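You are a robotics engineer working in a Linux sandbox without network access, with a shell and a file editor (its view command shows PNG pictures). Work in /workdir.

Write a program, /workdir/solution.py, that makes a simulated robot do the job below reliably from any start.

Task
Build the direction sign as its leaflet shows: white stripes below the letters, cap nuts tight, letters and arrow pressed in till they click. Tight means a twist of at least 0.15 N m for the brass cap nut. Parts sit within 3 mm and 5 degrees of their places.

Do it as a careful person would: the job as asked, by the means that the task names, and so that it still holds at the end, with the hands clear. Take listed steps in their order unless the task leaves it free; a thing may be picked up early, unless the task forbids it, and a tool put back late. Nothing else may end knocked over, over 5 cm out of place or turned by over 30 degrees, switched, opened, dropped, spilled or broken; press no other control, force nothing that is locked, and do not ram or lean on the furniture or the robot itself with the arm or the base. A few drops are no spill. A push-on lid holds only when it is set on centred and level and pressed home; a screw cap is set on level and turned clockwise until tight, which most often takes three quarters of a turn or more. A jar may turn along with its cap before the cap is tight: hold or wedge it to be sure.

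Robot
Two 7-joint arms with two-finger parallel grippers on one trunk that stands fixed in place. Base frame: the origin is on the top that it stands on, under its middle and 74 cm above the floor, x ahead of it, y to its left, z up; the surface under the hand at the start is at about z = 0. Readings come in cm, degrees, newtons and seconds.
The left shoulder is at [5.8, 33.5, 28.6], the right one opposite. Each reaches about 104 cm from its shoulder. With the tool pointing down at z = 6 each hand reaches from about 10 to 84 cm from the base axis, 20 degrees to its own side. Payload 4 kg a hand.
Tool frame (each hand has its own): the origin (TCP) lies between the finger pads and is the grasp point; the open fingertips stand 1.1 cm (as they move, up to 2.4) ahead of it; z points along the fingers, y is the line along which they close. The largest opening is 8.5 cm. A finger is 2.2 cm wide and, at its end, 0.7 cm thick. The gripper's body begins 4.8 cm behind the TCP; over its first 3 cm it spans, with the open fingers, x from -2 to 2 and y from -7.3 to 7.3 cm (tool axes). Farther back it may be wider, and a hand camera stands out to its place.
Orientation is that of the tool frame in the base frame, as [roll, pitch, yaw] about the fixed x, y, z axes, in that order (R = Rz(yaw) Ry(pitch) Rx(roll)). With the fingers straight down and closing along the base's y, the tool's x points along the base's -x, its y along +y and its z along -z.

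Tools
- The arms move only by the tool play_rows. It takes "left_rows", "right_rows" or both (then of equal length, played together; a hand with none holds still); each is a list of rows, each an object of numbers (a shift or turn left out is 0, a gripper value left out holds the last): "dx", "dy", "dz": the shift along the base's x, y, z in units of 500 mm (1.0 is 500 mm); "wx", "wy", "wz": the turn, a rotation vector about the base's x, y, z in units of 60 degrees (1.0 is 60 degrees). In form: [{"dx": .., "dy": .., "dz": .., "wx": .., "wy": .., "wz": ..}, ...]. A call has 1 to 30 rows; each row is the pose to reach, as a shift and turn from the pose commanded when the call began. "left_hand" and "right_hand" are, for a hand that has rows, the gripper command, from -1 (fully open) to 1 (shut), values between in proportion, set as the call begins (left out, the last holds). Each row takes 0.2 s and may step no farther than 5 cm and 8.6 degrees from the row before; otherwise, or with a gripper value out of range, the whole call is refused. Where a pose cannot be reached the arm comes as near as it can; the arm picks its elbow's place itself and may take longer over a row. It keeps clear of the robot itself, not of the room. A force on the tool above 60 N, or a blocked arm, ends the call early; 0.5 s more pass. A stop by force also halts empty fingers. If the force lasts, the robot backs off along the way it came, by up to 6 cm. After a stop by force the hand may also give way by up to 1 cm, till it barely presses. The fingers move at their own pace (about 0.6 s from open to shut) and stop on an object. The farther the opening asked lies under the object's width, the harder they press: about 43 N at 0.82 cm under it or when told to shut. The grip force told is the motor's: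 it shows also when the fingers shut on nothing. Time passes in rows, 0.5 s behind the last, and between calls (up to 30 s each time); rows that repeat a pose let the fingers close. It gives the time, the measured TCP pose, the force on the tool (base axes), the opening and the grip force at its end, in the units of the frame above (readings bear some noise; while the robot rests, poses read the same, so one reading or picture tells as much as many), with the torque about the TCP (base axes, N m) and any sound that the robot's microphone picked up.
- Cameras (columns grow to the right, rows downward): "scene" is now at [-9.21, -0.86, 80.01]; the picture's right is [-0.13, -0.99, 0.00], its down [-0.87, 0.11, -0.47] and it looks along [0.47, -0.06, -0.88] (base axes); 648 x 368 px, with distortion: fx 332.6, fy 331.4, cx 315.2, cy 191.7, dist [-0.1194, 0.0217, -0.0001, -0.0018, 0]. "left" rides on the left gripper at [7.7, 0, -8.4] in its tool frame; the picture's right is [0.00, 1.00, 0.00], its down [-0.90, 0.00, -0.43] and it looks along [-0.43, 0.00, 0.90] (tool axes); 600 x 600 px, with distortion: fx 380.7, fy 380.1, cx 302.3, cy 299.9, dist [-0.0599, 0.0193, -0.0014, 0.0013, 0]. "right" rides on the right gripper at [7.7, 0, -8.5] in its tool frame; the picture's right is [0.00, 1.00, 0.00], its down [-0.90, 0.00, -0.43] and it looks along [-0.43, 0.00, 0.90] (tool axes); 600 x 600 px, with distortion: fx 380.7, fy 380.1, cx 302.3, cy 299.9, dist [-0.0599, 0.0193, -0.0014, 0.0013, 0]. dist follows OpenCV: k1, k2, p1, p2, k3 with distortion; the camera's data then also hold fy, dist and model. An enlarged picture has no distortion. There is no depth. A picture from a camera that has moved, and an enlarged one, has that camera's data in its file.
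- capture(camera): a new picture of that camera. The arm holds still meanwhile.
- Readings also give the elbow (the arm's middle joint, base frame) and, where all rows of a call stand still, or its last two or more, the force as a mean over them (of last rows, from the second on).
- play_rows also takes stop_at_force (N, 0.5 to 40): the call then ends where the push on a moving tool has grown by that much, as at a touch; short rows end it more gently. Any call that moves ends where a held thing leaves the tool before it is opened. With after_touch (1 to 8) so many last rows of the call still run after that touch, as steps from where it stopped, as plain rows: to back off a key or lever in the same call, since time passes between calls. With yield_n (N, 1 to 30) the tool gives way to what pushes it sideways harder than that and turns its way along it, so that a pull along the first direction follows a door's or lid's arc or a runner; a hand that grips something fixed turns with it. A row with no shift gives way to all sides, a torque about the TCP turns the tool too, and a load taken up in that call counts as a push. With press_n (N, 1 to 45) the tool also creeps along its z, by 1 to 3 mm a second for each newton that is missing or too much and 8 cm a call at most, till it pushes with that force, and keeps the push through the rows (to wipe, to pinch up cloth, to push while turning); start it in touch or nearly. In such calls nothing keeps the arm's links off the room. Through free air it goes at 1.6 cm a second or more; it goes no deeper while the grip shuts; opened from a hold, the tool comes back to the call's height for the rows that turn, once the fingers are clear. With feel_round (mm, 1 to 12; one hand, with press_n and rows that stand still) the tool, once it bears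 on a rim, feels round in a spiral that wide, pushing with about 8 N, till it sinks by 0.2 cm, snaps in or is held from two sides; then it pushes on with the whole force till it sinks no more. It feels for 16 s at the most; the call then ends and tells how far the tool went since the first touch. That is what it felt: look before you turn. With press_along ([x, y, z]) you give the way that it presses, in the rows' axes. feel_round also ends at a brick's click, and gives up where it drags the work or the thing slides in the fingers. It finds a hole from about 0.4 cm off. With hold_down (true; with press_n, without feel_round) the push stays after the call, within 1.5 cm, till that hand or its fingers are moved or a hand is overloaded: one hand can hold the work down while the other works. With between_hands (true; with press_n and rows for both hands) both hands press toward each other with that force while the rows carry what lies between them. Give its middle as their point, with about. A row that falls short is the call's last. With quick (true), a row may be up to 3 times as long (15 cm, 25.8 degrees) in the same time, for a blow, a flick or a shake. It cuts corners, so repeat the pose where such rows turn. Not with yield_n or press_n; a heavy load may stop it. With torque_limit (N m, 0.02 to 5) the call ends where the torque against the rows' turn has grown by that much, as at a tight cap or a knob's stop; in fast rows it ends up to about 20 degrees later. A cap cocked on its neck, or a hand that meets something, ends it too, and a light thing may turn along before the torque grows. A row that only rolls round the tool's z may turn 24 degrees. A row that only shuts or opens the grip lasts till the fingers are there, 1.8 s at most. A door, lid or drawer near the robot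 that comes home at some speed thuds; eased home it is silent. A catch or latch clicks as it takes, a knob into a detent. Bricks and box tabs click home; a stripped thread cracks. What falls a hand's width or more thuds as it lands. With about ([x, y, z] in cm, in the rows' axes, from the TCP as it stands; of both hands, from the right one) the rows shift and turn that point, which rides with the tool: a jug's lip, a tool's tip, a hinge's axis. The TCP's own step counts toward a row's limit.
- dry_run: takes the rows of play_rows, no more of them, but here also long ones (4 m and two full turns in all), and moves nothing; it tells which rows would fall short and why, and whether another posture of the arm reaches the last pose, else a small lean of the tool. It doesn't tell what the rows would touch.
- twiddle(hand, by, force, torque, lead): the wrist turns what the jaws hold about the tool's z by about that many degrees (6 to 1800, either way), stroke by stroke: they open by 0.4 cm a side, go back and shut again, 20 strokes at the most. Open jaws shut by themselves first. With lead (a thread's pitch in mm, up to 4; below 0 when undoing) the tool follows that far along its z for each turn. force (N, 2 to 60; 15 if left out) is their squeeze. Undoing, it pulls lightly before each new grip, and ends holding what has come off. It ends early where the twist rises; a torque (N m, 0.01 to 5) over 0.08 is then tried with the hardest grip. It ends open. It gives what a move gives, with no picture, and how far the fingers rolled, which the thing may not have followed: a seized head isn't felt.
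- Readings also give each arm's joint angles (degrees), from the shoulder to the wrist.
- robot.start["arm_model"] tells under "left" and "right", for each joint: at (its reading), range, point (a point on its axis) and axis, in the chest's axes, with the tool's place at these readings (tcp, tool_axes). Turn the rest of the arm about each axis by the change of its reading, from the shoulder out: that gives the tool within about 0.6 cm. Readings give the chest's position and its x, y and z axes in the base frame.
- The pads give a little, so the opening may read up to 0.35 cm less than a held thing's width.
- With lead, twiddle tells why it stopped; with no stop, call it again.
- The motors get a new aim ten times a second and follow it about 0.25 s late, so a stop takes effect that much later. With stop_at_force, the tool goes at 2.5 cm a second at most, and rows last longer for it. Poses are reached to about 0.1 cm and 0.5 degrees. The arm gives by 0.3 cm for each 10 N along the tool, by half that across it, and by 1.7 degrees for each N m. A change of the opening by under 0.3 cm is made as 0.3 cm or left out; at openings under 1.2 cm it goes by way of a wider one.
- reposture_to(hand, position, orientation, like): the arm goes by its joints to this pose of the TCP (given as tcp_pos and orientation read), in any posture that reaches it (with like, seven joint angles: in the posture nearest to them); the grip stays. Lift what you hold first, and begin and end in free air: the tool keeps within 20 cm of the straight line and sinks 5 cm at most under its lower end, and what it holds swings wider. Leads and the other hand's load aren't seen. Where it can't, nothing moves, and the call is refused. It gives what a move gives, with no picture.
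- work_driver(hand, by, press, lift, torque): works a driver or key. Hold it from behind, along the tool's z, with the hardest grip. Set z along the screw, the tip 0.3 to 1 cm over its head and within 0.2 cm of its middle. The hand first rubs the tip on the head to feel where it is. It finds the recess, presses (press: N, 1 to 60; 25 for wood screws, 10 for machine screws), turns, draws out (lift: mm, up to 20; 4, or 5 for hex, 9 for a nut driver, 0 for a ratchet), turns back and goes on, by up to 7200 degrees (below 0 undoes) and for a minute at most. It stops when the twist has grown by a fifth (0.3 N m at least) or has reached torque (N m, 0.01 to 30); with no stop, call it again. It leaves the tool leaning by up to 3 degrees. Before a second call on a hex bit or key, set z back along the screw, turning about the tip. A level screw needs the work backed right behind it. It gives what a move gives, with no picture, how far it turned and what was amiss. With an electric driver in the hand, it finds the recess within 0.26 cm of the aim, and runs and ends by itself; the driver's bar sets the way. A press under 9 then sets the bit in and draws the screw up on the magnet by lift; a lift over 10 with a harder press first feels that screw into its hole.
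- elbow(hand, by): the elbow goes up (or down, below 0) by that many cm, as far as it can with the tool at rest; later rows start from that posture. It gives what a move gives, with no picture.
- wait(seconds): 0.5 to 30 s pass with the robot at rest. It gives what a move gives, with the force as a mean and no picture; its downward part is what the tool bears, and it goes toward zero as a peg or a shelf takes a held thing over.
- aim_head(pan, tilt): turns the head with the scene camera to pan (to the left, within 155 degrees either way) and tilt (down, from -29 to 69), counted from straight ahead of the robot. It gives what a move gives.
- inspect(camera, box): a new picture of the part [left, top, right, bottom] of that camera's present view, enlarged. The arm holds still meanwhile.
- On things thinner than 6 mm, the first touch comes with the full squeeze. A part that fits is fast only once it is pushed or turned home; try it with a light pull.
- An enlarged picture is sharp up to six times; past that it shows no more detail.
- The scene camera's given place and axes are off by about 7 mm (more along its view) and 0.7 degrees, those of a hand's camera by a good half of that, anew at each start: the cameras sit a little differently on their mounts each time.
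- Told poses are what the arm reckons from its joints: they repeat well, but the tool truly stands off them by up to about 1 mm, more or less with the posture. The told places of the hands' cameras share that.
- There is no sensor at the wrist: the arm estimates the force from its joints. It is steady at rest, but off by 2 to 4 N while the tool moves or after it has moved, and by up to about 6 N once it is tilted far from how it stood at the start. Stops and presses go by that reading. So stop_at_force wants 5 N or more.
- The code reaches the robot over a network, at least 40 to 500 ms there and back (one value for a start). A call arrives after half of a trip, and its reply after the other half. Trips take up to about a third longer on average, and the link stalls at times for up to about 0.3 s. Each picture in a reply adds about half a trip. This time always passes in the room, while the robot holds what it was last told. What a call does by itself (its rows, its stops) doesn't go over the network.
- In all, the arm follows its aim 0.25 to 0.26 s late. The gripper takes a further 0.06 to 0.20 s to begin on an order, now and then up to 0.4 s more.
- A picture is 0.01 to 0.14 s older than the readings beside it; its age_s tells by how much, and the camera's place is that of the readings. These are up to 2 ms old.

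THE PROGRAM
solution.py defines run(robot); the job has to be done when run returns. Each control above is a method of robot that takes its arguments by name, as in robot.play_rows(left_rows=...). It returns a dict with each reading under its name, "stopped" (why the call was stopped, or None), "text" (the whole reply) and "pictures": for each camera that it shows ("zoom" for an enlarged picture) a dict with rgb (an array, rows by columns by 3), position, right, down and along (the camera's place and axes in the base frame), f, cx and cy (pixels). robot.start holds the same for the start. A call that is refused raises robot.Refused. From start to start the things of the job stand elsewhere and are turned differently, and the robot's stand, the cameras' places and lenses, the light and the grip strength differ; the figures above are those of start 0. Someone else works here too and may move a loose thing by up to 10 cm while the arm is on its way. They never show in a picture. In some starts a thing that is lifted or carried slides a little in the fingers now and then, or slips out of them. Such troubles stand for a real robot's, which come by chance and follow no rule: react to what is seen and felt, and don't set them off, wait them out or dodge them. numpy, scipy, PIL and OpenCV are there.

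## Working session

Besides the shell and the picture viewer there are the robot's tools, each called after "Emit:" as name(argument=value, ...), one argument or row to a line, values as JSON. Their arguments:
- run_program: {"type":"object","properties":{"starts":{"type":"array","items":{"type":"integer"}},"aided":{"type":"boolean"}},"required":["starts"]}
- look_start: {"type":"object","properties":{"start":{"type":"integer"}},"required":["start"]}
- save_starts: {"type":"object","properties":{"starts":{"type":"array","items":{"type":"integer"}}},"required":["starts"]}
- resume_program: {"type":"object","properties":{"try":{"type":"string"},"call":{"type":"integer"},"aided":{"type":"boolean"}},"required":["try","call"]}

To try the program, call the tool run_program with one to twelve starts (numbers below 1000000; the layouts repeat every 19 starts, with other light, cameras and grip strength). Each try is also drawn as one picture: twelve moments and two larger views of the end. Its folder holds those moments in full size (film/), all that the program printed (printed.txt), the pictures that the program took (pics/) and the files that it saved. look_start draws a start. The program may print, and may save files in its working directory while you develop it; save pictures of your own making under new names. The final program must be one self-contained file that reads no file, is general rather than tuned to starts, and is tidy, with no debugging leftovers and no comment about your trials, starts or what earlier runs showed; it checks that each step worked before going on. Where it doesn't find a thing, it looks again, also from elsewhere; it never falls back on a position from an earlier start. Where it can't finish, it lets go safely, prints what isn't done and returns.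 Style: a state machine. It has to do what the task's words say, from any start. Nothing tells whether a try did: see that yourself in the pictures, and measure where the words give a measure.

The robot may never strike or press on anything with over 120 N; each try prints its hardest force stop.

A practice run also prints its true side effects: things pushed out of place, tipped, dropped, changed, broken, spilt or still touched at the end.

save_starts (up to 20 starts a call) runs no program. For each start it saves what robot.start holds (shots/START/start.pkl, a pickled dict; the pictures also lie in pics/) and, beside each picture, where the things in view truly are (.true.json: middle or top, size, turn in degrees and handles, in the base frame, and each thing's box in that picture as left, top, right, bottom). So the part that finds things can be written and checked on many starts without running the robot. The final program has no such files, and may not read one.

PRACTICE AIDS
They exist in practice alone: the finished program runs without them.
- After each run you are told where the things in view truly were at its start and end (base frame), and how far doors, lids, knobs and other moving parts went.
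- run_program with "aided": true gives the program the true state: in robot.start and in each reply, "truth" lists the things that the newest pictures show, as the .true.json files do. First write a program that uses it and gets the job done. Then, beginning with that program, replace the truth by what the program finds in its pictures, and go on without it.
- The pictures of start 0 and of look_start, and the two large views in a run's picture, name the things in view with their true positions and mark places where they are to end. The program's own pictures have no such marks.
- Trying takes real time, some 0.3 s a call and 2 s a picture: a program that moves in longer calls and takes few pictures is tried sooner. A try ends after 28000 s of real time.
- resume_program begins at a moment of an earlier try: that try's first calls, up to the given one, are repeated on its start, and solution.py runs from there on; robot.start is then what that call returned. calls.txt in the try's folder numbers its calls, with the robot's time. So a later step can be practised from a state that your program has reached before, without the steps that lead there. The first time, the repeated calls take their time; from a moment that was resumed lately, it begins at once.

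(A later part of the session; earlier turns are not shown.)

```bash
cd /workdir && cat src/30_body.py
```

```text
# ---------------------------------------------------------------- the room

LEAFLET_WIDTH, LEAFLET_TOP = 42.0, (13.9, 26.2)        # its top edge is so far behind and above its foot
TRAVEL_FLOOR = 5.4          # fingertips and loads travel above this height, clear of studs and nuts
DRAWN_IN = np.array([0, 8, 0, 118, 0, 54, 0.0])        # a posture with the hand close to the shoulder
ARM_GIVE = 0.037            # cm for each newton along the tool


class Trouble(Exception):
    """A step did not work."""


class NoWay(Trouble):
    """The arm has not moved, as it finds no way to where it should go."""


class Room:
    """What the arms have to keep away from, as far as it has been seen."""

    def __init__(self):
        self.table = None       # lowest and highest x and y; walls stand at the far and the right edge
        self.leaflet = None     # frame in the middle of its foot, x pointing away from the reader

    def on_table(self, points, margin=0.0):
        low, high = self.table
        return ((points[..., :2] > low + margin) & (points[..., :2] < high - margin)).all(axis=-1)

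    def gap(self, points):
        """Distance of points from the walls and the leaflet, less a margin."""
        gaps = np.full(points.shape[:-1], 100.0)
        if self.table is not None:
            low, high = self.table
            gaps = np.minimum(high[0] - points[..., 0], points[..., 1] - low[1]) - 2.0
        if self.leaflet is not None:
            x, y, z = np.moveaxis(apply(inverse(self.leaflet), points), -1, 0)
            sine, cosine = unit(LEAFLET_TOP)
            front = np.maximum(z * sine - x * cosine, z - LEAFLET_TOP[1] - 1)
            beside = np.abs(y) - LEAFLET_WIDTH / 2
            outside = np.hypot(np.maximum(front, 0), np.maximum(beside, 0))
            gaps = np.minimum(gaps, outside + np.minimum(np.maximum(front, beside), 0) - 0.8)
        return gaps


# ---------------------------------------------------------------- moving

def sphere_gaps(centres, radii, others):
    spans = np.linalg.norm(centres[:, :, None] - others[..., None, :, :3], axis=-1)
    return (spans - radii[:, None] - others[..., None, :, 3]).min(axis=(1, 2))


def subdivide(start, poses, step=4.8):
    """Poses from start through the given ones, no farther apart than a row may be."""
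    rows = []
    for target in poses:
        offset, twist = target[:3, 3] - start[:3, 3], turn_vector(target[:3, :3] @ start[:3, :3].T)
        count = max(1, math.ceil(max(np.linalg.norm(offset) / step, np.linalg.norm(twist) / 8.3)))
        rows += [pose(start[:3, 3] + offset * k / count, turn(twist * k / count) @ start[:3, :3])
                 for k in range(1, count + 1)]
        start = target
    return rows


class Body:
    """The robot: its readings, safe movements and pictures. One arm works while the other is parked."""

    def __init__(self, robot):
        self.robot = robot
        self.reading = robot.start
        self.tools = {hand: tool_pose(robot.start, hand) for hand in HANDS}
        self.aims = dict(self.tools)        # the commanded poses, which rows refer to
        self.arms = {hand: Arm(hand, robot.start) for hand in HANDS}
        self.room = Room()
        self.parked = set()
        self.clicks = 0
        self.random = np.random.default_rng(0)
        self.cameras = {name: Camera(name, robot.start) for name in ("scene",) + HANDS}

    def tool(self, hand):
        return self.tools[hand]

    def posture(self, hand):
        return np.array(self.reading[hand + "_joint angles"])

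    def opening(self, hand):
        return self.reading[hand + "_gripper_width"]

    def force(self, hand):
        return np.array(self.reading[hand + "_force"])

    def call(self, control, **arguments):
        try:
            self.reading = getattr(self.robot, control)(**arguments)
        except self.robot.Refused as refusal:
            raise NoWay(f"{control} was refused: {refusal}")
        self.tools = {hand: tool_pose(self.reading, hand) for hand in HANDS}
        self.clicks += any(sound in str(self.reading.get("heard")) for sound in ("snap", "click"))
        if "hand" in arguments:
            self.aims[arguments["hand"]] = self.tools[arguments["hand"]]
        return self.reading

    def aim_head(self, pan, tilt):
        if np.abs(np.subtract(self.reading["head pan, tilt"], (pan, tilt))).max() > 0.5:
            self.call("aim_head", pan=pan, tilt=tilt)

    def parking(self, hand):
        return np.array([0, -25, 0, 75, 0, 108, np.clip(self.posture(hand)[6], -130, 130)], float)

    def clearance(self, hand, postures, floor=None, other_parked=True, opening=None):
        """For each posture, the room left to the table, the furniture and the robot itself."""
        arm = self.arms[hand]
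        other = HANDS[hand == "left"]
        centres, radii = arm.spheres(postures, opening or self.opening(hand))
        others, other_radii = self.arms[other].spheres(
            self.parking(other) if other_parked and other not in self.parked else self.posture(other))
        robot = np.concatenate([MAST_SPHERES, self.arms[other].foot_spheres, np.c_[others[0], other_radii]])
        upper_arm = np.concatenate([centres[:, :4], np.broadcast_to(radii[:4, None], (len(centres), 4, 1))], axis=2)
        links, hand_end = len(LINK_SPHERES), len(radii) - len(arm.load)
        gaps = [(self.room.gap(centres) - radii)[:, 1:].min(axis=1),
                (centres[:, :hand_end, 2] - radii[:hand_end]).min(axis=1),
                (centres[:, 1:links, 2] - radii[1:links]).min(axis=1) - TRAVEL_FLOOR,
                sphere_gaps(centres[:, 1:], radii[1:], robot) - 1.0,
                sphere_gaps(centres[:, links - 2:], radii[links - 2:], arm.foot_spheres) - 1.0,
                sphere_gaps(centres[:, links - 1:], radii[links - 1:], upper_arm) - 1.0]
        if floor is not None:
            tips = apply_each(arm.chain(postures)[2], (0, 0, 2.5))[:, 2]
            gaps += [tips - floor, (centres[:, links:, 2] - np.minimum(radii[links:], 1.5)).min(axis=1) - floor]
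        return np.min(gaps, axis=0)

    def postures(self, hand, poses, floor=None, opening=None):
        """The postures at the first pose from which the hand gets to all of them, with their costs, the best first."""
        arm = self.arms[hand]
        postures, swivels = arm.postures_for(poses[0])
        costs, reached = np.abs(swivels) / 25, np.ones(len(postures), bool)
        later = postures
        for target in poses:
            if not reached.any():
                return []
            later, there = arm.settle(later, target)
            clearance, room = self.clearance(hand, later, floor, opening=opening), arm.limit_room(later)
            floor = None
            reached &= there & (clearance > 0) & (room > 2)
            strain = np.maximum(12 - room, 0) / 4 + np.maximum(20 - later[:, 5], 0) / 10
            costs += (strain + np.maximum(1.5 - clearance, 0) / 2) / len(poses)
        return [(postures[k], costs[k]) for k in np.argsort(costs) if reached[k]]

    def reach(self, hand, poses, floor=None, opening=None):
        return next(iter(self.postures(hand, poses, floor, opening)), (None, math.inf))

    def play(self, hand, poses, opening=None, **options):
        """Plays tool poses as rows; returns why it stopped early, if it did."""
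        for first in range(0, len(poses), 30):
            start, rows = self.aims[hand], []
            for target in poses[first:first + 30]:
                offset = (target[:3, 3] - start[:3, 3]) / 50
                twist = turn_vector(target[:3, :3] @ start[:3, :3].T) / 60
                rows.append(dict(zip(("dx", "dy", "dz", "wx", "wy", "wz"), map(float, (*offset, *twist)))))
            if opening is not None:
                options[hand + "_hand"] = float(np.clip(1 - 2 * opening / FULL_OPENING, -1, 1))
            stopped = self.call("play_rows", **{hand + "_rows": rows}, **options)["stopped"]
            lag = twist_between(target, self.tool(hand))
            if "press_n" in options:
                self.aims[hand] = pose(-ARM_GIVE * self.force(hand)[2] * UP) @ self.tool(hand)
            elif stopped or np.linalg.norm(lag[:3]) > 2.5:
                self.aims[hand] = self.tool(hand)
            else:
                self.aims[hand] = twisted(target, 0.3 * lag)
            if stopped:
                return stopped
        return None

    def grip(self, hand, opening, rows=3):
        self.play(hand, [self.aims[hand]] * rows, opening)
        return self.opening(hand)

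    def rest(self, hand):
        self.play(hand, [self.aims[hand]] * 2)

    def line(self, hand, *poses, step=4.0, opening=None, **options):
        """Moves straight through the poses; returns why it stopped early, if it did."""
        return self.play(hand, subdivide(self.aims[hand], poses, step), opening, **options)

    def move(self, hand, *poses, step=4.0, opening=None):
        """Moves straight through the poses, which have to be reached."""
        stopped = self.line(hand, *poses, step=step, opening=opening)
        if not stopped and distance(self.tool(hand), poses[-1]) > 0.4:
            self.aims[hand] = self.tool(hand)
            stopped = self.line(hand, poses[-1], step=step)
        if stopped or distance(self.tool(hand), poses[-1]) > 0.6:
            raise Trouble(f"the {hand} hand fell short of its pose: {stopped or 'out of reach'}")

    def trim(self, hand, target, within=0.04):
        """Takes out what is left sideways between the tool and a pose that it has nearly reached."""
        for _ in range(4):
            left = (target - self.tool(hand))[:2, 3]
            DEBUG("trim", left.round(3), level=2)
            if np.linalg.norm(left) < within:
                break
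            self.play(hand, [shift(*0.6 * left) @ self.aims[hand]] * 2)
            self.aims[hand] = target

    def can_follow(self, hand, poses, floor=None):
        postures = self.arms[hand].follow(self.posture(hand), subdivide(self.tool(hand), poses))
        return postures is not None and postures[:, 5].min() > 0 and self.clearance(hand, postures, floor, False).min() > 0

    def reposture(self, hand, posture, splits=3):
        """Goes to a posture by the joints; in shorter steps, if the robot refuses the whole one."""
        target = self.arms[hand].chain(posture)[2][0]
        angles = Rotation.from_matrix(target[:3, :3]).as_euler("xyz", degrees=True)
        try:
            reply = self.call("reposture_to", hand=hand, position=target[:3, 3].tolist(),
                              orientation=angles.tolist(), like=posture.tolist())
        except NoWay:
            DEBUG("refused", splits, self.posture(hand).round(), posture.round())
            if not splits:
                raise
            self.reposture(hand, (self.posture(hand) + posture) / 2, splits - 1)
            return self.reposture(hand, posture, splits - 1)
        if reply["stopped"]:
            raise Trouble(f"the {hand} arm was stopped: {reply['stopped']}")

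    @staticmethod
    def between(first, second, step=3.0):
        return np.linspace(first, second, 2 + int(np.abs(second - first).max() / step))

    def joint_path(self, hand, goal):
        """Postures to pass on a clear way to the goal posture."""
        start = self.posture(hand)
        least = min(0.0, *(self.clearance(hand, np.array([start, goal]), TRAVEL_FLOOR, False) - 0.1))

        def clear(first, second):
            return self.clearance(hand, self.between(first, second), TRAVEL_FLOOR, False).min() > least

        if clear(start, goal):
            return [goal]
        raised = np.array([0, -8, 0, -4, 0, 12, 0.0])
        own = np.array([1, 0, 0, 0, 0, 0, 1])
        vias = [(start + goal) / 2 + k * raised for k in (0.5, 1, 2)]
        for end in (start, goal, (start + goal) / 2):
            vias += [end + k * raised for k in (0.5, 1.5)] + [own * end + DRAWN_IN + k * raised for k in (0, 1.5)]
        for _ in range(60):
            middle = start + (goal - start) * self.random.uniform(size=7)
            vias.append(middle + self.random.uniform(0, 2.5) * raised + self.random.normal(size=7) * (20, 6, 15, 8, 10, 6, 25))
        vias = np.array(vias)
        vias = vias[(self.arms[hand].limit_room(vias) > 3) & (self.clearance(hand, vias, TRAVEL_FLOOR, False) > 0.5)]
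        lengths = np.linalg.norm(vias - start, axis=1) + np.linalg.norm(vias - goal, axis=1)
        leaving, arriving = [], []
        for via in vias[np.argsort(lengths)]:
            leaves, arrives = clear(start, via), clear(via, goal)
            if leaves and arrives:
                return [via, goal]
            leaving += [via] * bool(leaves)
            arriving += [via] * bool(arrives)
        for first in leaving[:8]:
            for second in arriving[:8]:
                if clear(first, second):
                    return [first, second, goal]
        raise NoWay(f"there is no clear way for the {hand} arm")

    def go_to_posture(self, hand, goal, opening=None):
        """Follows a clear joint path: by rows where the arm keeps to it by itself, else by its joints."""
        arm = self.arms[hand]
        for via in self.joint_path(hand, goal):
            tools = arm.chain(self.between(self.posture(hand), via, 0.5))[2]
            poses = [self.tool(hand)]
            for tool, ahead in zip(tools, tools[1:]):
                if distance(poses[-1], ahead) > 4.7 or np.linalg.norm(turn_vector(inverse(poses[-1]) @ ahead)) > 8.2:
                    poses.append(tool)
            poses = poses[1:] + [tools[-1]]
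            planned = self.clearance(hand, self.between(self.posture(hand), via), None, False).min()
            postures = arm.follow(self.posture(hand), poses)
            if (postures is not None and arm.limit_room(postures).min() > min(8, arm.limit_room(self.posture(hand)))
                    and (np.abs(postures[-1] - via) < (35, 35, 35, 35, 60, 35, 60)).all() and postures[:, 5].min() > 0
                    and self.clearance(hand, postures, None, False).min() > min(planned - 0.2, 3.0)):
                stopped = self.line(hand, *poses, step=4.8, opening=opening)
                DEBUG("rows", hand, len(poses), "want", via.round(), "pred", postures[-1].round(), "got", self.posture(hand).round(), level=2)
                if stopped:
                    raise Trouble(f"the {hand} arm was stopped: {stopped}")
                if distance(self.tool(hand), poses[-1]) < 0.5:
                    continue
            DEBUG("reposture", hand, self.posture(hand).round(), via.round())
            self.reposture(hand, via)

    def raised(self, hand, tool):
        """The lowest pose straight above this one at which the hand and its load may travel."""
        spheres = np.concatenate([hand_spheres(self.opening(hand)), self.arms[hand].load, [(0, 0, 2.5, 0)]])
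        lowest = (apply(tool, spheres[:, :3])[:, 2] - np.minimum(spheres[:, 3], 1.5)).min()
        return tool if lowest > TRAVEL_FLOOR else shift(z=TRAVEL_FLOOR + 0.5 - lowest) @ tool

    def rise(self, hand):
        above = self.raised(hand, self.tool(hand))
        if distance(above, self.tool(hand)) > 0.1:
            self.move(hand, above, step=2.5)

    def park(self, hand):
        if hand not in self.parked:
            self.rise(hand)
            try:
                self.go_to_posture(hand, self.parking(hand))
            except NoWay:
                self.go_to_posture(hand, self.posture(hand) * (1, 0, 0, 0, 0, 0, 1) + DRAWN_IN)
                self.go_to_posture(hand, self.parking(hand))
            self.parked.add(hand)

    def travel(self, hand, target, then=(), opening=None):
        """Goes to a pose in free air, in a posture from which the poses in `then` can be reached."""
        self.park(HANDS[hand == "left"])
        self.parked.discard(hand)
        self.rise(hand)
        if opening is not None and opening < self.opening(hand) - 1:
            self.grip(hand, opening, 1)
        above = self.raised(hand, target)
        poses = [above, target, *then]
        near = distance(self.tool(hand), above) < 15
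        if not (near and self.can_follow(hand, poses) and self.can_follow(hand, [above], TRAVEL_FLOOR - 0.5)):
            self.take_up_posture(hand, poses, opening)
        self.move(hand, above, target, opening=opening)

    def take_up_posture(self, hand, poses, opening):
        """Goes to the first of the poses in one of the postures that reach them all."""
        for posture, _ in self.postures(hand, poses)[:4]:
            with contextlib.suppress(NoWay):
                self.go_to_posture(hand, posture, opening)
                if not self.can_follow(hand, poses):
                    self.reposture(hand, posture)
                return
        raise NoWay(f"the {hand} hand cannot get to its pose")

    def picture(self, name, box=None):
        """A picture, or an enlarged part of it, with what the robot and the leaflet cover in it."""
        if box is None:
            data = self.robot.capture(camera=name)["pictures"][name]
        else:
            data = self.robot.inspect(camera=name, box=[int(v) for v in box])["pictures"]["zoom"]
        picture = Picture(self.cameras[name], data)
        if name in HANDS:
            self.tools[name] = picture.told @ inverse(picture.camera.mount)
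        return self.covered(picture)

    def foreseen(self, hand, tool, posture):
        """A stand-in for the picture that a hand camera would take with the other arm parked."""
        picture = copy.copy(self.cameras[hand].first)
        picture.told = tool @ self.cameras[hand].mount
        other = HANDS[hand == "left"]
        return self.covered(picture, {hand: posture, other: self.parking(other)}, tool)

    def covered(self, picture, postures=None, tool=None):
        picture.cover, spheres = [], [MAST_SPHERES[MAST_SPHERES[:, 2] < 70]]
        for hand, arm in self.arms.items():
            posture = postures[hand] if postures else self.posture(hand)
            spheres += [arm.foot_spheres, arm.outline_spheres(posture, hand != picture.camera.name)]
        picture.spheres = np.concatenate(spheres)
        if self.room.leaflet is not None:
            picture.cover.append((SHAPES["leaflet"], self.room.leaflet @ spin(x=90)))
        if picture.camera.name in HANDS:
            tool = self.tool(picture.camera.name) if tool is None else tool
            opening = self.opening(picture.camera.name)
            picture.cover += [(SHAPES["finger"], tool @ spin(z=side) @ shift(0, opening / 2, finger_reach(opening)))
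                              for side in (0, 180)] + [(SHAPES["palm"], tool)]
        return picture

    def view_of(self, hand, point, radius):
        """An enlarged picture of the ball round a point, from where the hand camera is."""
        return self.picture(hand, self.cameras[hand].box_round(self.tool(hand), point, radius))

    def viewpoint(self, hand, point, away, yaw, tilt=0.0):
        """The tool pose from which the hand camera has a point clear of the fingers, so far away."""
        tool = pointing_down((0, 0, 0), yaw, tilt)
        return pose(point - apply(self.cameras[hand].on(tool), away * unit((0, -0.2, 1)))) @ tool
```

```bash
cd /workdir && cat src/40_shapes.py src/50_bench.py
```

```text
# ---------------------------------------------------------------- the shapes of the parts

def circle(radius, centre=(0, 0), corners=32):
    angles = np.arange(corners) * 2 * math.pi / corners
    return np.c_[np.cos(angles), np.sin(angles)] * radius + centre


def rectangle(length, width, centre=(0, 0)):
    return np.array([(-1, -1), (1, -1), (1, 1), (-1, 1)]) * (length / 2, width / 2) + centre


def mirrored(half, axis):
    """The outline made of a half and its mirror image."""
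    half = np.array(half, float)
    other = half[::-1] * ((-1, 1) if axis == "y" else (1, -1))
    return np.array([*half, *(point for point in other if not np.isclose(half, point).all(axis=1).any())])


def along_outline(outline, spacing):
    """Evenly spread points on an outline, with the outline's direction at each."""
    points, directions = [], []
    for start, end in zip(outline, np.roll(outline, -1, axis=0)):
        count = max(1, round(np.linalg.norm(end - start) / spacing))
        points.append(start + (end - start) * (np.arange(count)[:, None] + 0.5) / count)
        directions.append(np.tile(unit(end - start), (count, 1)))
    return np.concatenate(points), np.concatenate(directions)


class Prism:
    """An anticlockwise outline drawn up from bottom to top, with outlines marked on its top."""

    def __init__(self, outline, bottom, top, spacing=0.15, marks=(), ends=(True, True)):
        self.outline, self.bottom, self.top = np.array(outline, float), bottom, top
        self.low, self.high = self.outline.min(axis=0), self.outline.max(axis=0)
        self.cell = (self.high - self.low + 2).max() / 300
        columns, rows = np.ceil((self.high - self.low + 2) / self.cell).astype(int)
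        inside = np.zeros((rows, columns), np.uint8)
        cv2.fillPoly(inside, [np.round((self.outline - self.low + 1) / self.cell * 16).astype(np.int32)], 1, shift=4)
        self.field = self.cell * (cv2.distanceTransform(1 - inside, cv2.DIST_L2, 5)
                                  - np.maximum(cv2.distanceTransform(inside, cv2.DIST_L2, 5) - 1, 0))
        rows = []

        def add(points, directions, one_face, other_face, sharp):
            rows.append(np.column_stack([np.broadcast_to(value, (len(points), 3)) for value in
                                         (points, directions, one_face, other_face)] + [np.full(len(points), sharp)]))

        points, directions = (np.pad(value, ((0, 0), (0, 1))) for value in along_outline(self.outline, spacing))
        for height, face, shown in zip((bottom, top), (-UP, UP), ends):
            if shown:
                add(points + height * UP, directions, np.cross(directions, UP), face, True)
        normals = np.cross(np.pad(unit(np.roll(self.outline, -1, axis=0) - self.outline), ((0, 0), (0, 1))), UP)
        count = max(1, round((top - bottom) / min(spacing, 0.25)))
        heights = bottom + (top - bottom) * (np.arange(count) + 0.5) / count
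        for corner, before, after in zip(self.outline, np.roll(normals, 1, axis=0), normals):
            add(np.c_[np.tile(corner, (count, 1)), heights], UP, before, after, before @ after < 0.9)
        for mark in marks:
            points, directions = (np.pad(value, ((0, 0), (0, 1))) for value in along_outline(np.array(mark), spacing))
            add(points + top * UP, directions, UP, UP, True)
        self.edges = np.concatenate(rows)

    def moved(self, offset):
        prism = copy.copy(self)
        prism.outline, prism.low, prism.high = (value + offset[:2] for value in (self.outline, self.low, self.high))
        prism.bottom, prism.top = self.bottom + offset[2], self.top + offset[2]
        prism.edges = self.edges + np.pad(offset, (0, 10))
        return prism

    def across(self, points):
        """Signed distance from the outline."""
        index = np.round((points[..., :2] - self.low + 1) / self.cell)
        within = np.clip(index, 0, np.array(self.field.shape[::-1]) - 1).astype(int)
        return self.field[within[..., 1], within[..., 0]] + np.linalg.norm(index - within, axis=-1) * self.cell

    def gap(self, points):
        across, beyond = self.across(points), np.maximum(self.bottom - points[..., 2], points[..., 2] - self.top)
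        return np.hypot(np.maximum(across, 0), np.maximum(beyond, 0)) + np.minimum(np.maximum(across, beyond), 0)

    def hides(self, points, eye, grow=0.0):
        """Which points the prism, grown by so much, hides from the eye."""
        rays = eye - points
        rays[np.abs(rays) < 1e-6] = 1e-6
        low, high = np.r_[self.low, self.bottom + 0.01] - grow, np.r_[self.high, self.top - 0.01] + grow
        first, second = (low - points) / rays, (high - points) / rays
        enter, leave = np.maximum(np.minimum(first, second).max(axis=1), 0), np.maximum(first, second).min(axis=1)
        hidden = leave > enter
        steps = enter[hidden, None] + (leave - enter)[hidden, None] * np.linspace(0.03, 0.97, 9)
        passed = points[hidden, None] + steps[..., None] * rays[hidden, None]
        hidden[hidden] = self.across(passed).min(axis=1) < grow - 0.02 - self.cell / 2
        return hidden


class Shape:
    """A rigid thing made of prisms. Its origin is on its underside."""

    def __init__(self, *prisms):
        self.prisms = prisms
        self.edges = np.concatenate([prism.edges for prism in prisms])
        self.corners = np.concatenate([np.c_[prism.outline, np.full(len(prism.outline), height)]
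                                       for prism in prisms for height in (prism.bottom, prism.top)])
        self.outline, self.top = prisms[0].outline, prisms[0].top
        self.low, self.high = self.corners.min(axis=0), self.corners.max(axis=0)
        self.middle = np.array([0, 0, (prisms[0].bottom + self.top) / 2])
        self.radius = np.linalg.norm(self.corners - self.middle, axis=1).max()

    def filling(self):
        """Points evenly spread through the shape."""
        axes = [np.arange(low + 0.03, high, 0.11) for low, high in zip(self.low, self.high)]
        points = np.stack(np.meshgrid(*axes), axis=-1).reshape(-1, 3)
        return points[self.gap(points) < 0.01]

    def skin(self):
        return self.filling[self.gap(self.filling) > -0.13]

    def gap(self, points):
        return np.min([prism.gap(points) for prism in self.prisms], axis=0)

    def hides(self, points, eye, grow=0.0):
        return np.any([prism.hides(points, eye, grow) for prism in self.prisms], axis=0)

    def edges_seen_from(self, eye):
        """Points on the edges that show from a place, and the edges' directions."""
        rays = unit(eye - self.edges[:, :3])
        one, other = (np.sum(rays * self.edges[:, k:k + 3], axis=1) for k in (6, 9))
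        edges = self.edges[np.where(self.edges[:, 12] > 0, np.maximum(one, other) > 0.1, one * other < 0)]
        edges = edges[~self.hides(edges[:, :3], eye)]
        return edges[:, :3], edges[:, 3:6]


PLATE_TOP, STUD_TOP, BARREL_HEIGHT, SLAT_THICKNESS = 1.2, 4.3, 1.8, 0.6
LETTER_THICKNESS, PIN_LENGTH, BOARD_TOP, REST_TOP, PLATE_ROUNDING = 1.2, 0.8, 1.4, 1.6, 0.12
NUT_WIDTH, NUT_TURNS, NUT_PITCH = 2.19, 6, 0.1
STUD_ALONG, ROW_ACROSS = 12.2, {"green": 4.5, "blue": -4.5}
STUDS = [(along, across) for across in ROW_ACROSS.values() for along in (-STUD_ALONG, STUD_ALONG)]

# For each letter: its slat, its place along the slat, its two pins and its outline.
LETTERS = {
    "E": ("green", -5.6, [(-1.05, 1.5), (0.8, -1.65)],
          mirrored([(-1.5, -2.1), (1.5, -2.1), (1.5, -1.2), (-0.6, -1.2), (-0.6, -0.45), (1.2, -0.45)], "x")),
    "X": ("green", -1.3, [(-0.82, -1.5), (0.82, 1.5)],
          mirrored([(0, -1.0), (0.6, -2.1), (1.7, -2.1), (0.55, 0), (1.7, 2.1), (0.6, 2.1), (0, 1.0)], "y")),
    "I": ("green", 2.1, [(0, -1.4), (0, 1.4)], rectangle(1.2, 4.2)),
    "T": ("green", 5.4, [(-1.0, 1.65), (0, -1.5)],
          mirrored([(0.45, -2.1), (0.45, 1.2), (1.6, 1.2), (1.6, 2.1)], "y")),
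    "W": ("blue", -5.2, [(-1.95, 1.5), (1.1, -1.4)],
          mirrored([(0, 0.4), (0.6, -2.1), (1.6, -2.1), (2.6, 2.1), (1.6, 2.1), (1.1, -0.1), (0.5, 2.1)], "y")),
    "C": ("blue", 0.1, [(-1.15, -0.6), (0.9, 1.65)],
          mirrored([(-1.6, -1.3), (-0.8, -2.1), (1.6, -2.1), (1.6, -1.2), (-0.4, -1.2), (-0.7, -0.9)], "x")),
    "arrow": ("blue", 5.7, [(-1.8, 0), (1.3, 0)],
              mirrored([(-2.6, -0.6), (0.2, -0.6), (0.2, -1.9), (2.6, 0)], "x")),
}
STRIPE = rectangle(21, 0.35, (0, -2.55))
BOARD_HOLES = [(-11.3, 4.02), (-10.33, -2.87), (-8.12, -4.87), (-3.23, -5.18), (1.62, -4.78), (4.76, -2.94), (-8.15, 4.98),
               (-4.76, 4.88), (-3.23, -2.08), (-1.74, 3.18), (1.86, 2.9), (8.38, 4.0), (11.2, 4.0), (4.72, 5.93)]


def slat_shape(colour):
    marks = [circle(0.35, (along, 0), 16) for along in (-STUD_ALONG, STUD_ALONG)] + [STRIPE]
    marks += [circle(0.235, (place + x, y), 12) for slat, place, pins, _ in LETTERS.values() if slat == colour for x, y in pins]
    return Shape(Prism(rectangle(28, 5.8), 0, SLAT_THICKNESS, 0.4, marks))


def pin_prisms(centre):
    return (Prism(circle(0.2, centre, 20), -0.56, 0, 0.08, ends=(False, False)),
            Prism(circle(0.15, centre, 20), -0.7, -0.64, 0.03, ends=(False, False)),
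            Prism(circle(0.09, centre, 14), -PIN_LENGTH, -0.77, ends=(True, False)))


def letter_shape(pins, outline):
    return Shape(Prism(outline, 0, LETTER_THICKNESS), *(prism for pin in pins for prism in pin_prisms(pin)))


def stud_prisms(centre):
    return (Prism(circle(0.3, centre, 20), PLATE_TOP, STUD_TOP - 0.15, 0.1),
            Prism(circle(0.2, centre, 12), STUD_TOP - 0.05, STUD_TOP, ends=(False, True)))


SHAPES = {name: letter_shape(pins, outline) for name, (_, _, pins, outline) in LETTERS.items()}
SHAPES.update(
    green=slat_shape("green"), blue=slat_shape("blue"),
    barrel=Shape(Prism(circle(0.95, corners=48), 0, BARREL_HEIGHT, marks=[circle(0.35, corners=24)])),
    nut=Shape(Prism(circle(NUT_WIDTH / 2, corners=40), 0, 1.17)),
    stripe=Shape(Prism(STRIPE, SLAT_THICKNESS - 0.1, SLAT_THICKNESS, 1.0)),
    rest=Shape(Prism(rectangle(2.4, 5.8), 0, REST_TOP, 1.0)),
    finger=Shape(Prism(rectangle(FINGER_WIDTH, 0.85, (0, 0.425)), -4.0, 0, 1.0),
                 Prism(rectangle(1.8, 0.8, (0, 1.2)), -4.0, -0.6, 1.0),
                 Prism(rectangle(3.0, 3.0, (0, 1.9)), -8.0, -3.3, 1.0),
                 Prism(rectangle(3.0, 3.2, (0, 5.0)), -8.0, -4.3, 1.0)),
    palm=Shape(Prism(rectangle(4.6, 12), -9.0, -4.6, 1.0)),
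    leaflet=Shape(Prism([(0, 0), (16, 0), LEAFLET_TOP], -LEAFLET_WIDTH / 2, LEAFLET_WIDTH / 2, 1.0)),
    stud=Shape(*stud_prisms((0, 0))),
    board=Shape(Prism(rectangle(27, 16), 0, BOARD_TOP, 0.6, [circle(0.34, hole, 12) for hole in BOARD_HOLES])),
    plate=Shape(Prism(rectangle(31, 18), 0, PLATE_TOP - PLATE_ROUNDING, 0.6), *(prism for stud in STUDS for prism in stud_prisms(stud))))

# ---------------------------------------------------------------- what lies on the table

ROUND = ("barrel", "nut")
KIT = {"barrel": 4, "nut": 4, **dict.fromkeys(LETTERS, 1)}
ORDER = ("barrel", "green", "blue", "nut", "I", "E", "X", "T", "W", "C", "arrow")
SLAT_LEVEL = PLATE_TOP + BARREL_HEIGHT


def seats(kind):
    """Where parts of this kind belong, relative to the plate."""
    if kind in ROUND:
        return [shift(*stud, PLATE_TOP if kind == "barrel" else SLAT_LEVEL + SLAT_THICKNESS) for stud in STUDS]
    if kind in ROW_ACROSS:
        return [shift(0, ROW_ACROSS[kind], SLAT_LEVEL)]
    colour, place = LETTERS[kind][:2]
    return [seats(colour)[0] @ shift(place, 0, SLAT_THICKNESS)]


def entry_depth(kind):
    """How far above its seat a part meets its studs or holes."""
    return PIN_LENGTH if kind in LETTERS else STUD_TOP - seats(kind)[0][2, 3]


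def release_height(kind):
    """How far above its seat a part is let go."""
    return 0.4 if kind == "I" else 0.15 if kind in LETTERS else 0.0


def in_place(kind, off):
    """Whether a part that is so far off its seat is on its studs or in its holes."""
    return np.linalg.norm(off[:2, 3]) < 0.25 and -0.4 < off[2, 3] < (0.85 if kind == "nut" else 0.5) and angle_between(off[:3, 2], UP) < 6


class Part:
    def __init__(self, kind, frame, worth=1.0):
        self.kind, self.shape, self.frame = kind, SHAPES[kind], frame
        self.worth = worth      # how well the picture matched
        self.failures = 0

    @property
    def middle(self):
        return apply(self.frame, self.shape.middle)


def equivalents(kind, frame):
    """The poses in which a part of this kind looks the same as in the given one."""
    if kind in ("X", "I"):
        return [frame, frame @ spin(z=180)]
    if kind not in ROUND:
        return [frame]
    axis = frame[:3, 2]
    level = unit(np.cross(UP, axis)) if abs(axis[2]) < 0.98 else unit(np.cross(axis, (1, 0, 0)))
    frame = pose(frame[:3, 3], np.c_[np.cross(level, axis), level, axis])
    frames = [frame @ spin(z=angle) for angle in range(0, 360, 30)]
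    if kind == "barrel":
        frames += [other @ shift(z=BARREL_HEIGHT) @ spin(y=180) for other in frames]
    return frames


class Bench:
    """The things on the table, as far as they have been seen."""

    def __init__(self):
        self.fixtures = []      # the wooden board and the slats' rests
        self.plate = None
        self.loose = []
        self.built = []         # the parts on the plate; their frames are relative to it

    def fitted(self):
        """The built parts where they now are."""
        return [Part(part.kind, self.plate.frame @ part.frame) for part in self.built]

    def studs(self):
        return [Part("stud", self.plate.frame @ shift(*stud)) for stud in STUDS] if self.plate else []

    def sign(self):
        """Shapes and poses of the plate and of what is built on it."""
        return [(part.shape, part.frame) for part in [self.plate] + self.fitted()] if self.plate else []

    def whole_sign(self):
        """The plate and what is built on it as one shape."""
        return Shape(*self.plate.shape.prisms, *(part.shape.prisms[0].moved(part.frame[:3, 3]) for part in self.built))

    def of_kind(self, kind):
        return [part for part in self.loose if part.kind == kind]

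    def free_seats(self, kind):
        taken = [part.middle for part in self.built if part.kind == kind]
        return [seat for seat in seats(kind) if all(np.linalg.norm(seat[:3, 3] - middle) > 3 for middle in taken)]

    def seat_of(self, part):
        """The free seat that a loose part is in, or None."""
        for seat in self.free_seats(part.kind):
            for frame in equivalents(part.kind, part.frame):
                off = inverse(self.plate.frame @ seat) @ frame
                if in_place(part.kind, off) and abs(heading(off)) < 20:
                    return seat
        return None

    def to_do(self):
        return [kind for kind in ORDER if self.free_seats(kind)]

    def wanted(self):
        """The kinds of small parts that are not built in yet, with their numbers."""
        left = {kind: count - sum(part.kind == kind for part in self.built) for kind, count in KIT.items()}
        return {kind: count for kind, count in left.items() if count}

    def things(self, without=None):
        return [(part.shape, part.frame) for part in self.fixtures + self.loose if part is not without] + self.sign()

    def gap(self, points, without=None, matters=3.0):
        """Distance of points from the table and the things on it, right as far as it matters."""
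        gaps = points[..., 2].copy()
        middle = points.reshape(-1, 3).mean(axis=0)
        spread = np.linalg.norm(points - middle, axis=-1).max()
        for shape, frame in self.things(without):
            back = inverse(frame)
            if box_gap(apply(back, middle), shape.low, shape.high) < spread + matters:
                gaps = np.minimum(gaps, shape.gap(apply(back, points)))
        return gaps
```

```bash
cd /workdir && cat src/55_grasps.py src/75_watching.py
```

```text
# ---------------------------------------------------------------- choosing a grasp

FINGER_PLAY = 0.8           # the fingers open this much wider than the part
FINGER_MARGIN = 0.12        # and keep this far from other things
HOVER = 4.0                 # the hand comes in from this far
MOST_TILT = 51.0
FIRST_STROKE = 135          # a nut is turned by so much before it is let go for the first time
DETOUR = 3.0                # what it costs to put a part down on the way
DEPTHS = np.arange(-2.5, 0.95, 0.05)
OFFSETS = np.arange(-2, 3) * 0.275
# Middle, width, direction and cost of the pinches; the dear ones hold a letter by its corners.
LETTER_PINCHES = {
    "E": [((0, 0), 4.2, 0, 0), ((0, 1.2), 3.0, 90, 1), ((0, -1.2), 3.0, 90, 1)],
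    "X": [((0, 0), 4.2, 0, 0), ((0, 2.0), 3.4, 90, 3), ((0, -2.0), 3.4, 90, 3)],
    "T": [((0, 0), 4.2, 0, 0), ((0, -0.5), 0.9, 90, 1), ((0, 1.65), 3.2, 90, 1.5)],
    "W": [((0, 0), 4.2, 0, 0), ((0, 2.0), 5.2, 90, 3)],
    "C": [((0.3, 0), 4.2, 0, 0), ((0, 1.25), 3.2, 90, 2), ((0, -1.25), 3.2, 90, 2)],
    "arrow": [((-1.2, 0), 1.2, 0, 0), ((0, 0), 5.2, 90, 2), ((0.3, 0), 3.8, 0, 3)]}


class Pinch:
    """Two opposite faces of a part that the fingers can hold, from the given angles round their normal."""

    def __init__(self, shape, origin, width, angles, rotation=np.eye(4), offsets=(0,), cost=0.0, margin=FINGER_MARGIN):
        self.frame = shift(*origin) @ rotation @ spin(y=180)
        self.width, self.angles, self.offsets, self.cost, self.margin = width, angles, offsets, cost, margin
        x, z = (values.ravel() for values in np.meshgrid(np.arange(-2.45, 2.5, 0.1), np.arange(-1.45, 1.5, 0.1)))
        self.faces = [np.c_[x, z][shape.gap(apply(self.frame, np.c_[x, np.full(len(x), side * (width / 2 - 0.08)), z])) < 0.01]
                      for side in (-1, 1)]
        self.best = self.area(0, 0, DEPTHS[-1])

    def area(self, angle, offset, depth):
        """How much of the smaller face the pads cover."""
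        cosine, sine = math.cos(math.radians(angle)), math.sin(math.radians(angle))
        return min(np.sum((np.abs(x * cosine - z * sine - offset) < FINGER_WIDTH / 2) & (x * sine + z * cosine < depth))
                   for x, z in (face.T for face in self.faces))

    def depths(self, frame, angle, gap):
        """For each of the offsets, how far past the faces' middle the fingertips may go."""
        x = np.unique(np.add.outer(self.offsets, np.linspace(-0.5, 0.5, 9) * FINGER_WIDTH).round(3))
        outer = FINGER_PLAY / 2 + FINGER_THICKNESS + 0.25 * np.maximum(-DEPTHS, 0)
        y = np.array([-1, 1])[:, None, None] * (self.width / 2 + np.array([0, 0.5, 1])[:, None] * outer)
        points = np.stack(np.broadcast_arrays(x[:, None, None], y.reshape(6, -1), DEPTHS), axis=-1)
        blocked = (gap(apply(frame @ self.frame @ spin(y=angle), points)) < self.margin).any(axis=1)
        limits = np.where(blocked.any(axis=1), DEPTHS[blocked.argmax(axis=1)] - 0.05, DEPTHS[-1])
        return {offset: limits[np.abs(x - offset) < FINGER_WIDTH / 2 + 0.01].min() for offset in self.offsets}


class Grasp:
    def __init__(self, pinch, angle, offset, depth, flipped):
        self.pinch, self.angle, self.offset, self.depth, self.flipped = pinch, angle, offset, depth, flipped
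        self.width = pinch.width
        self.tool = (pinch.frame @ spin(y=angle) @ shift(x=offset, z=depth - finger_reach(pinch.width))
                     @ spin(z=180 * flipped))
        self.quality = min(1.0, pinch.area(angle, offset, depth) / pinch.best)


def pinches_of(kind):
    shape = SHAPES[kind]
    slight, any_way = (0, 12, -12, 24, -24), (0, 15, -15, 30, -30, 45, -45, 90, -90, 135, -135, 180)
    if kind == "barrel":
        return [Pinch(shape, (0, 0, 0.9), 1.88, any_way[:7], offsets=OFFSETS)]
    if kind == "nut":
        return [Pinch(shape, (0, 0, 0.6), NUT_WIDTH, any_way, offsets=OFFSETS)]
    if kind == "I":
        return [Pinch(shape, (0, 0, 0.6), 4.2, any_way + (40, -40, 50, -50), offsets=np.arange(-4, 5) * 0.1375, margin=0.0),
                Pinch(shape, (0, 0, 0.6), 1.2, slight, spin(z=90), cost=1.0),
                Pinch(shape, (0, 0, 0.6), 1.2, (0, 180), spin(y=90) @ spin(z=90), cost=1.0)]
    if kind in LETTERS:
        return [Pinch(shape, (*middle, 0.6), width, slight, spin(z=yaw), cost=cost) for middle, width, yaw, cost in LETTER_PINCHES[kind]]
    return [Pinch(shape, (along, 0, 0.3), 5.8, slight, cost=abs(along) / 3) for along in (0, 3, -3, 6, -6)]


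PINCHES = {kind: pinches_of(kind) for kind in (*LETTERS, *ROW_ACROSS, *ROUND)}


class Transfer:
    """One hand takes a part from one pose to another; the poses are the ones that the grasp refers to."""

    def __init__(self, hand, grasp, start, goal, cost):
        self.hand, self.grasp, self.start, self.goal, self.cost = hand, grasp, start, goal, cost


class Planner:
    """Finds transfers for a part. What it works out for one pose is kept for the next search."""

    def __init__(self, body, bench, part, hidden):
        self.body, self.bench, self.part = body, bench, part
        self.hidden = hidden        # points of the table that no picture has shown
        self.known = {}

    def gap(self, points):
        return self.bench.gap(points, self.part)

    def remembered(self, key, work_out):
            self.known[key] = work_out()

    def hand_fits(self, hand, tool, opening, roll):
        """The arm's posture at a tool pose and its cost, if the hand is clear of the things there
        and can roll on by so much."""
        if self.body.arms[hand].span(tool) is None:
            return None, math.inf
        spheres = hand_spheres(opening)
        gaps = self.gap(apply(tool, spheres[:, :3])) - spheres[:, 3]
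        if gaps.min() < 0.2:
            return None, math.inf
        poses = [tool @ shift(z=-HOVER), shift(z=HOVER + 2) @ tool] + [tool @ spin(z=angle) for angle in range(0, roll + 1, 27)]
        posture, cost = self.body.reach(hand, poses, opening=opening)
        return posture, cost + max(0.0, 1.5 - gaps.min())

    def options(self, frames, pinch, angle):
        """The poses in which a pinch can be had from an angle, with the tool's tilt and the depths."""
        found = []
        for frame in frames:
            tilt = angle_between((frame @ pinch.frame @ spin(y=angle))[:3, 2], -UP)
            if tilt < MOST_TILT:
                key = (frame.round(3).tobytes(), id(pinch), angle)
                found.append((frame, tilt, self.remembered(key, lambda: pinch.depths(frame, angle, self.gap)), key))
        return found

    def transfer(self, starts, goals, straight=False, leeway=0.0, limit=math.inf, least=0.25):
        """The best transfer between any of the poses that costs less than the limit. The fingers may
        go so much leeway deeper than there is room for at the goal."""
        best = None
        ways = [(pinch.cost + abs(angle) / 60, pinch, angle) for pinch in PINCHES[self.part.kind]
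                for angle in pinch.angles if not (straight and angle)]
        for base, pinch, angle in sorted(ways, key=lambda way: way[0]):
            if base >= limit:
                break
            places = self.options(goals, pinch, angle)
            picks = self.options(starts, pinch, angle) if places else []
            pairs = []
            for pick in picks:
                for place in places:
                    depths = [(offset, round(min(pick[2][offset], place[2][offset] + leeway), 2)) for offset in pinch.offsets]
                    grasps = [self.remembered((id(pinch), angle, *depth), lambda: [Grasp(pinch, angle, *depth, flipped) for flipped in (0, 1)])
                              for depth in depths if not (straight and depth[0])]
                    both = max(grasps, key=lambda pair: pair[0].quality - 0.1 * abs(pair[0].offset))
                    if both[0].quality >= least:
                        cost = base + 6 * (1 - both[0].quality) ** 2 + (pick[1] + place[1]) / 40
                        pairs += [(cost, grasp, pick, place) for grasp in both]
            for cost, grasp, pick, place in sorted(pairs, key=lambda pair: pair[0]):
                if cost >= limit:
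                    break
                for hand in HANDS:
                    ends = []
                    for (frame, _, _, key), roll in ((pick, 0), (place, FIRST_STROKE * straight)):
                        ends.append(self.remembered((hand, grasp.flipped, key), lambda: self.hand_fits(
                            hand, frame @ grasp.tool, grasp.width + FINGER_PLAY, roll)))
                        if ends[-1][0] is None:
                            break
                    else:
                        total = cost + ends[0][1] + ends[1][1] + np.abs(ends[0][0] - ends[1][0]).max() / 300
                        if total < limit:
                            best, limit = Transfer(hand, grasp, pick[0], place[0], total), total
        return best

    def resting_poses(self):
        """How the part can be put down on the way, with its middle over the origin."""
        kind = self.part.kind
        if kind == "I":
            return [shift(z=0.6) @ spin(y=90) @ shift(z=-0.6)]
        if kind == "nut":
            return [np.eye(4), shift(z=NUT_WIDTH / 2) @ spin(y=90) @ shift(z=-0.6)]
        return [shift(z=PIN_LENGTH if kind in LETTERS else 0)]

    def free_spots(self):
        """Places on the table with room round them, the ones that both hands reach best first."""
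        x, y = (values.ravel() for values in np.meshgrid(np.arange(14, 58, 2.0), np.arange(-50, 51, 2.0)))
        spots = np.c_[x, y, np.zeros(len(x))]
        ring = np.pad(circle(1, corners=12), ((0, 0), (0, 1)))
        radius = min(self.part.shape.radius, 3.2) + 1.8
        round_about = spots[:, None] + np.concatenate([ring * radius, ring * radius / 2, [(0, 0, 0)]]) + (0, 0, 0.7)
        free = (self.gap(round_about).min(axis=1) > 0.69) & (self.body.room.gap(spots + (0, 0, 12)) > 6)
        free &= self.body.room.on_table(spots, 8)
        free &= (np.linalg.norm(spots[:, None, :2] - self.hidden[:, :2], axis=2) > 3).all(axis=1)
        awkward = sum(np.abs(np.linalg.norm(spots[:, :2] - arm.shoulder[:2], axis=1) - 45) ** 2 for arm in self.body.arms.values())
        chosen = []
        for spot in spots[free][np.argsort(awkward[free])]:
            if all(np.linalg.norm(spot - other) > 7 for other in chosen):
                chosen.append(spot)
        return chosen[:14]

    def by_way_of_table(self, starts, goals, straight, leeway, limit):
        """The first of two transfers that get the part to its goal by way of a spot on the table."""
        best = None
        for spot in self.free_spots():
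            for rest in self.resting_poses():
                for yaw in range(0, 360, 30) if self.part.kind not in ROUND or rest[2, 2] < 0.5 else (0,):
                    frame = pose(spot) @ spin(z=yaw) @ rest
                    if self.gap(apply(shift(z=0.3) @ frame, self.part.shape.edges[:, :3])).min() < 0.25:
                        continue
                    between = equivalents(self.part.kind, frame)
                    second = self.transfer(between, goals, straight, leeway, limit)
                    first = second and self.transfer(starts, between, limit=limit - second.cost, least=0.15)
                    if first:
                        best, limit = first, first.cost + second.cost
                        best.cost = limit
            if best:
                break
        return best

    def plan(self, goals, straight=False, leeway=0.0):
        """The next transfer, and whether it ends at one of the goals."""
        starts = equivalents(self.part.kind, self.part.frame)
        goals = [frame for goal in goals for frame in equivalents(self.part.kind, goal)]
        direct = self.transfer(starts, goals, straight, leeway)
        if direct is None or direct.cost > DETOUR + 3:
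            detour = self.by_way_of_table(starts, goals, straight, leeway, direct.cost - DETOUR if direct else math.inf)
            if detour:
                return detour, False
        if direct is None:
            raise Trouble(f"there is no way to take the {self.part.kind} to its place")
        return direct, True

# ---------------------------------------------------------------- looking at the work

IN_SEAT = (0.06, 0.06, 0.005, 0.02, 0.02, 0.2)         # the play of a part in its seat


class Watcher:
    """Finds single parts and the sign exactly, with the hand cameras."""

    def __init__(self, eyes):
        self.eyes, self.body, self.bench = eyes, eyes.body, eyes.bench

    def view_from_above(self, point, away, hand, yaw):
        """Brings a camera over a point, that of the given hand if it can; returns the hand."""
        for hand in (hand, HANDS[hand == "left"]):
            if self.eyes.hand_view(hand, point, away, yaw + np.array([0, 30, -30, 60, -60, 90, -90, 135, -135, 180]), (20, 5, 35, -15)):
                return hand
        raise Trouble("no camera gets a view of the place")

    def find_again(self, part, hand, yaw):
        """Looks at a loose part and its neighbours anew; returns the part, or None, and the picture."""
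        self.bench.loose = [other for other in self.bench.loose if other is not part]
        slat = part.kind in ROW_ACROSS
        for away, radius, round_by in ((42, 32, 0), (46, 32, 60)) if slat else ((24, 9, 0), (36, 17, 45)):
            hand = self.view_from_above(part.middle, away, hand, yaw + round_by)
            picture = self.body.view_of(hand, part.middle, radius)
            if slat:
                self.eyes.set_slats(picture, part.middle[:2] - radius, part.middle[:2] + radius)
            else:
                self.eyes.update(picture, part.middle, radius)
            found = [other for other in self.bench.of_kind(part.kind) if np.linalg.norm(other.middle - part.middle) < radius]
            if found:
                again = min(found, key=lambda other: np.linalg.norm(other.middle - part.middle))
                again.failures = part.failures
                return again, picture
        return None, None

    def refine(self, hand, part, frame, earlier):
        """The pose of a loose part from an earlier picture and a new one, or None if it has moved."""
        shape, cover = part.shape, self.bench.things(part)
        pictures = [earlier, self.body.view_of(hand, part.middle, shape.radius + 1.2)]
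        freedom = (0.5, 0.5, 0.2, 1, 1, 0.1) if part.kind in ROUND else (0.5, 0.5, 0.1, 0.3, 0.3, 2)
        stable = []
        if part.kind in LETTERS:
            freedom = (0.5, 0.5, 0.3, 8, 8, 8)
            stable = [fit_lying(shape, guess, pictures, COARSE_TO_FINE, cover, 0.3)[0] for guess in stable_near(part.kind, frame)]
        free = [fit(shape, guess, pictures, freedom, COARSE_TO_FINE[1:], cover)[0] for guess in [frame] + stable]
        merits = np.array([merit(shape, way, pictures, cover) for way in stable + free])
        merits[:len(stable)] += 0.08 * np.abs(merits[:len(stable)])
        found = (stable + free)[merits.argmax()]
        shares = [support(shape, found, [picture], cover, reach) for picture, reach in zip(pictures, (0.1, 0.03))]
        DEBUG("refined", part.kind, apply(found, shape.middle), twist_between(frame, found).round(2), np.round(shares, 2), merits.round(), len(stable))
        DEBUG_PIC("refine", pictures[1], [(shape, found)], cover)
        return found if min(shares) > 0.45 else None

    def in_hand(self, hand, part, held, picture):
        """How a part lies in the fingers, in the tool frame, or None. It may have slid or swung between them."""
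        tool, shape = self.body.tool(hand), part.shape
        pinched = np.abs(held[1, :3]) > 0.7
        freedom = np.r_[np.where(pinched, 0.05, 0.5), np.where(pinched, 6, 0.5)]
        found, share = fit(shape, tool @ held, [picture], freedom, COARSE_TO_FINE[2:])
        if share < 0.8 or distance(found, tool @ held) > 0.05:
            best = merit(shape, found, [picture])
            best += 0.08 * abs(best)
            pivot = shift(z=finger_reach(self.body.opening(hand)) - 0.5)
            for x, z, angle in itertools.product((0, -0.45, 0.45), (0, 0.35, 0.7, -0.35), (0, -12, 12)):
                guess = tool @ shift(x, 0, z) @ pivot @ spin(y=angle) @ inverse(pivot) @ held
                other = fit(shape, guess, [picture], freedom, COARSE_TO_FINE[1:])
                worth = merit(shape, other[0], [picture])
                if worth > best:
                    (found, share), best = other, worth
        DEBUG("in hand", part.kind, twist_between(tool @ held, found).round(3), round(share, 2), "opening", self.body.opening(hand))
        DEBUG_PIC("hand", picture, [(shape, found)])
        return inverse(tool) @ found if share > 0.5 else None

    def locate_sign(self, pictures, reaches=COARSE_TO_FINE):
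        """Fits the plate with what is built on it to the pictures; tells whether they bear that out."""
        bench, sign = self.bench, self.bench.whole_sign()
        cover = [(part.shape, part.frame) for part in bench.fixtures + bench.loose]
        guess = shift(*bench.plate.frame[:2, 3]) @ spin(z=heading(bench.plate.frame))
        frame, share = fit(sign, guess, pictures, LEVEL, reaches, cover)
        firm = firm_support(sign, frame, pictures, cover)
        DEBUG("plate", frame[:3, 3], round(heading(frame), 2), twist_between(bench.plate.frame, frame).round(3), round(share, 2), round(firm, 2))
        DEBUG_PIC("plate", pictures[-1], [(sign, frame)], cover)
        if firm > 0.35:
            bench.plate.frame = frame
        return firm > 0.35

    def find_sign(self, hand):
        """Finds the sign from above; if it has been moved, from the head first. Returns the hand that looked."""
        for _ in range(2):
            hand = self.view_from_above(self.bench.plate.middle, 34, hand, yaw_of(self.body.tool(hand)))
            picture = self.body.picture(hand)
            if self.locate_sign([picture], (0.8, 0.6, 0.4) + COARSE_TO_FINE):
                return hand, picture
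            self.eyes.find_plate()
        raise Trouble("the sign does not look as it should")

    def locate_seat(self, kind, seat, pictures):
        """The pose of a seat, from the stud or the slat that forms it."""
        goal = self.bench.plate.frame @ seat
        if kind in ROW_ACROSS:
            return goal
        name, base = ("stud", shift(*seat[:2, 3])) if kind in ROUND else (LETTERS[kind][0], seats(LETTERS[kind][0])[0])
        cover = [(part.shape, part.frame) for part in self.bench.fitted() if part.kind != name]
        guess = self.bench.plate.frame @ base
        found, share = fit(SHAPES[name], guess, pictures, IN_SEAT, COARSE_TO_FINE[3:], cover)
        DEBUG("seat", name, twist_between(guess, found).round(3), round(share, 2))
        DEBUG_PIC("seat", pictures[-1], [(SHAPES[name], found)], cover)
        return found @ inverse(guess) @ goal

    def seated(self, hand, kind, seat):
        """How high a part stands above its seat, or None if the hand camera does not show it in place."""
        bench, shape = self.bench, SHAPES[kind]
        frame = bench.plate.frame @ seat
        picture = self.body.view_of(hand, apply(frame, shape.middle), shape.radius + 3)
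        sign, cover = bench.whole_sign(), [(shape, frame), (shape, frame @ shift(z=0.5))]
        plate, share = fit(sign, bench.plate.frame, [picture], (0.2, 0.2, 0.005, 0.01, 0.01, 0.2), cover=cover)
        if share > 0.35:
            bench.plate.frame = plate
        frame = bench.plate.frame @ seat
        tilt, cover = 3 if kind in LETTERS else 0.3, [(sign, bench.plate.frame)]
        fits = [fit(shape, frame @ shift(z=height), [picture], (0.03, 0.03, 0.5, tilt, tilt, 0.5), COARSE_TO_FINE[1:], cover)
                for height in (0, 0.3, 0.6)]
        found, share = max(fits, key=lambda way: merit(shape, way[0], [picture], cover))
        off = inverse(frame) @ found
        DEBUG("seated", kind, twist_between(frame, found).round(3), round(share, 2), bench.plate.frame[:3, 3], round(heading(bench.plate.frame), 2))
        DEBUG_PIC("seated", picture, [(shape, found), (sign, bench.plate.frame)], cover)
        return off[2, 3] if share > 0.5 and in_place(kind, off) else None

    def shows_built(self, picture, part):
        """Whether a picture of the whole sign bears out a part that has been built in."""
        frame = self.bench.plate.frame @ part.frame
        cover = [(other.shape, other.frame) for other in self.bench.fitted() if distance(other.frame, frame) > 0.1]
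        found, share = fit(part.shape, frame, [picture], (0.05, 0.05, 0.02, 0.3, 0.3, 0.5), COARSE_TO_FINE[2:], cover)
        DEBUG("review", part.kind, twist_between(frame, found).round(2), round(share, 2))
        return share > 0.5 and distance(found, frame) < 0.25
```

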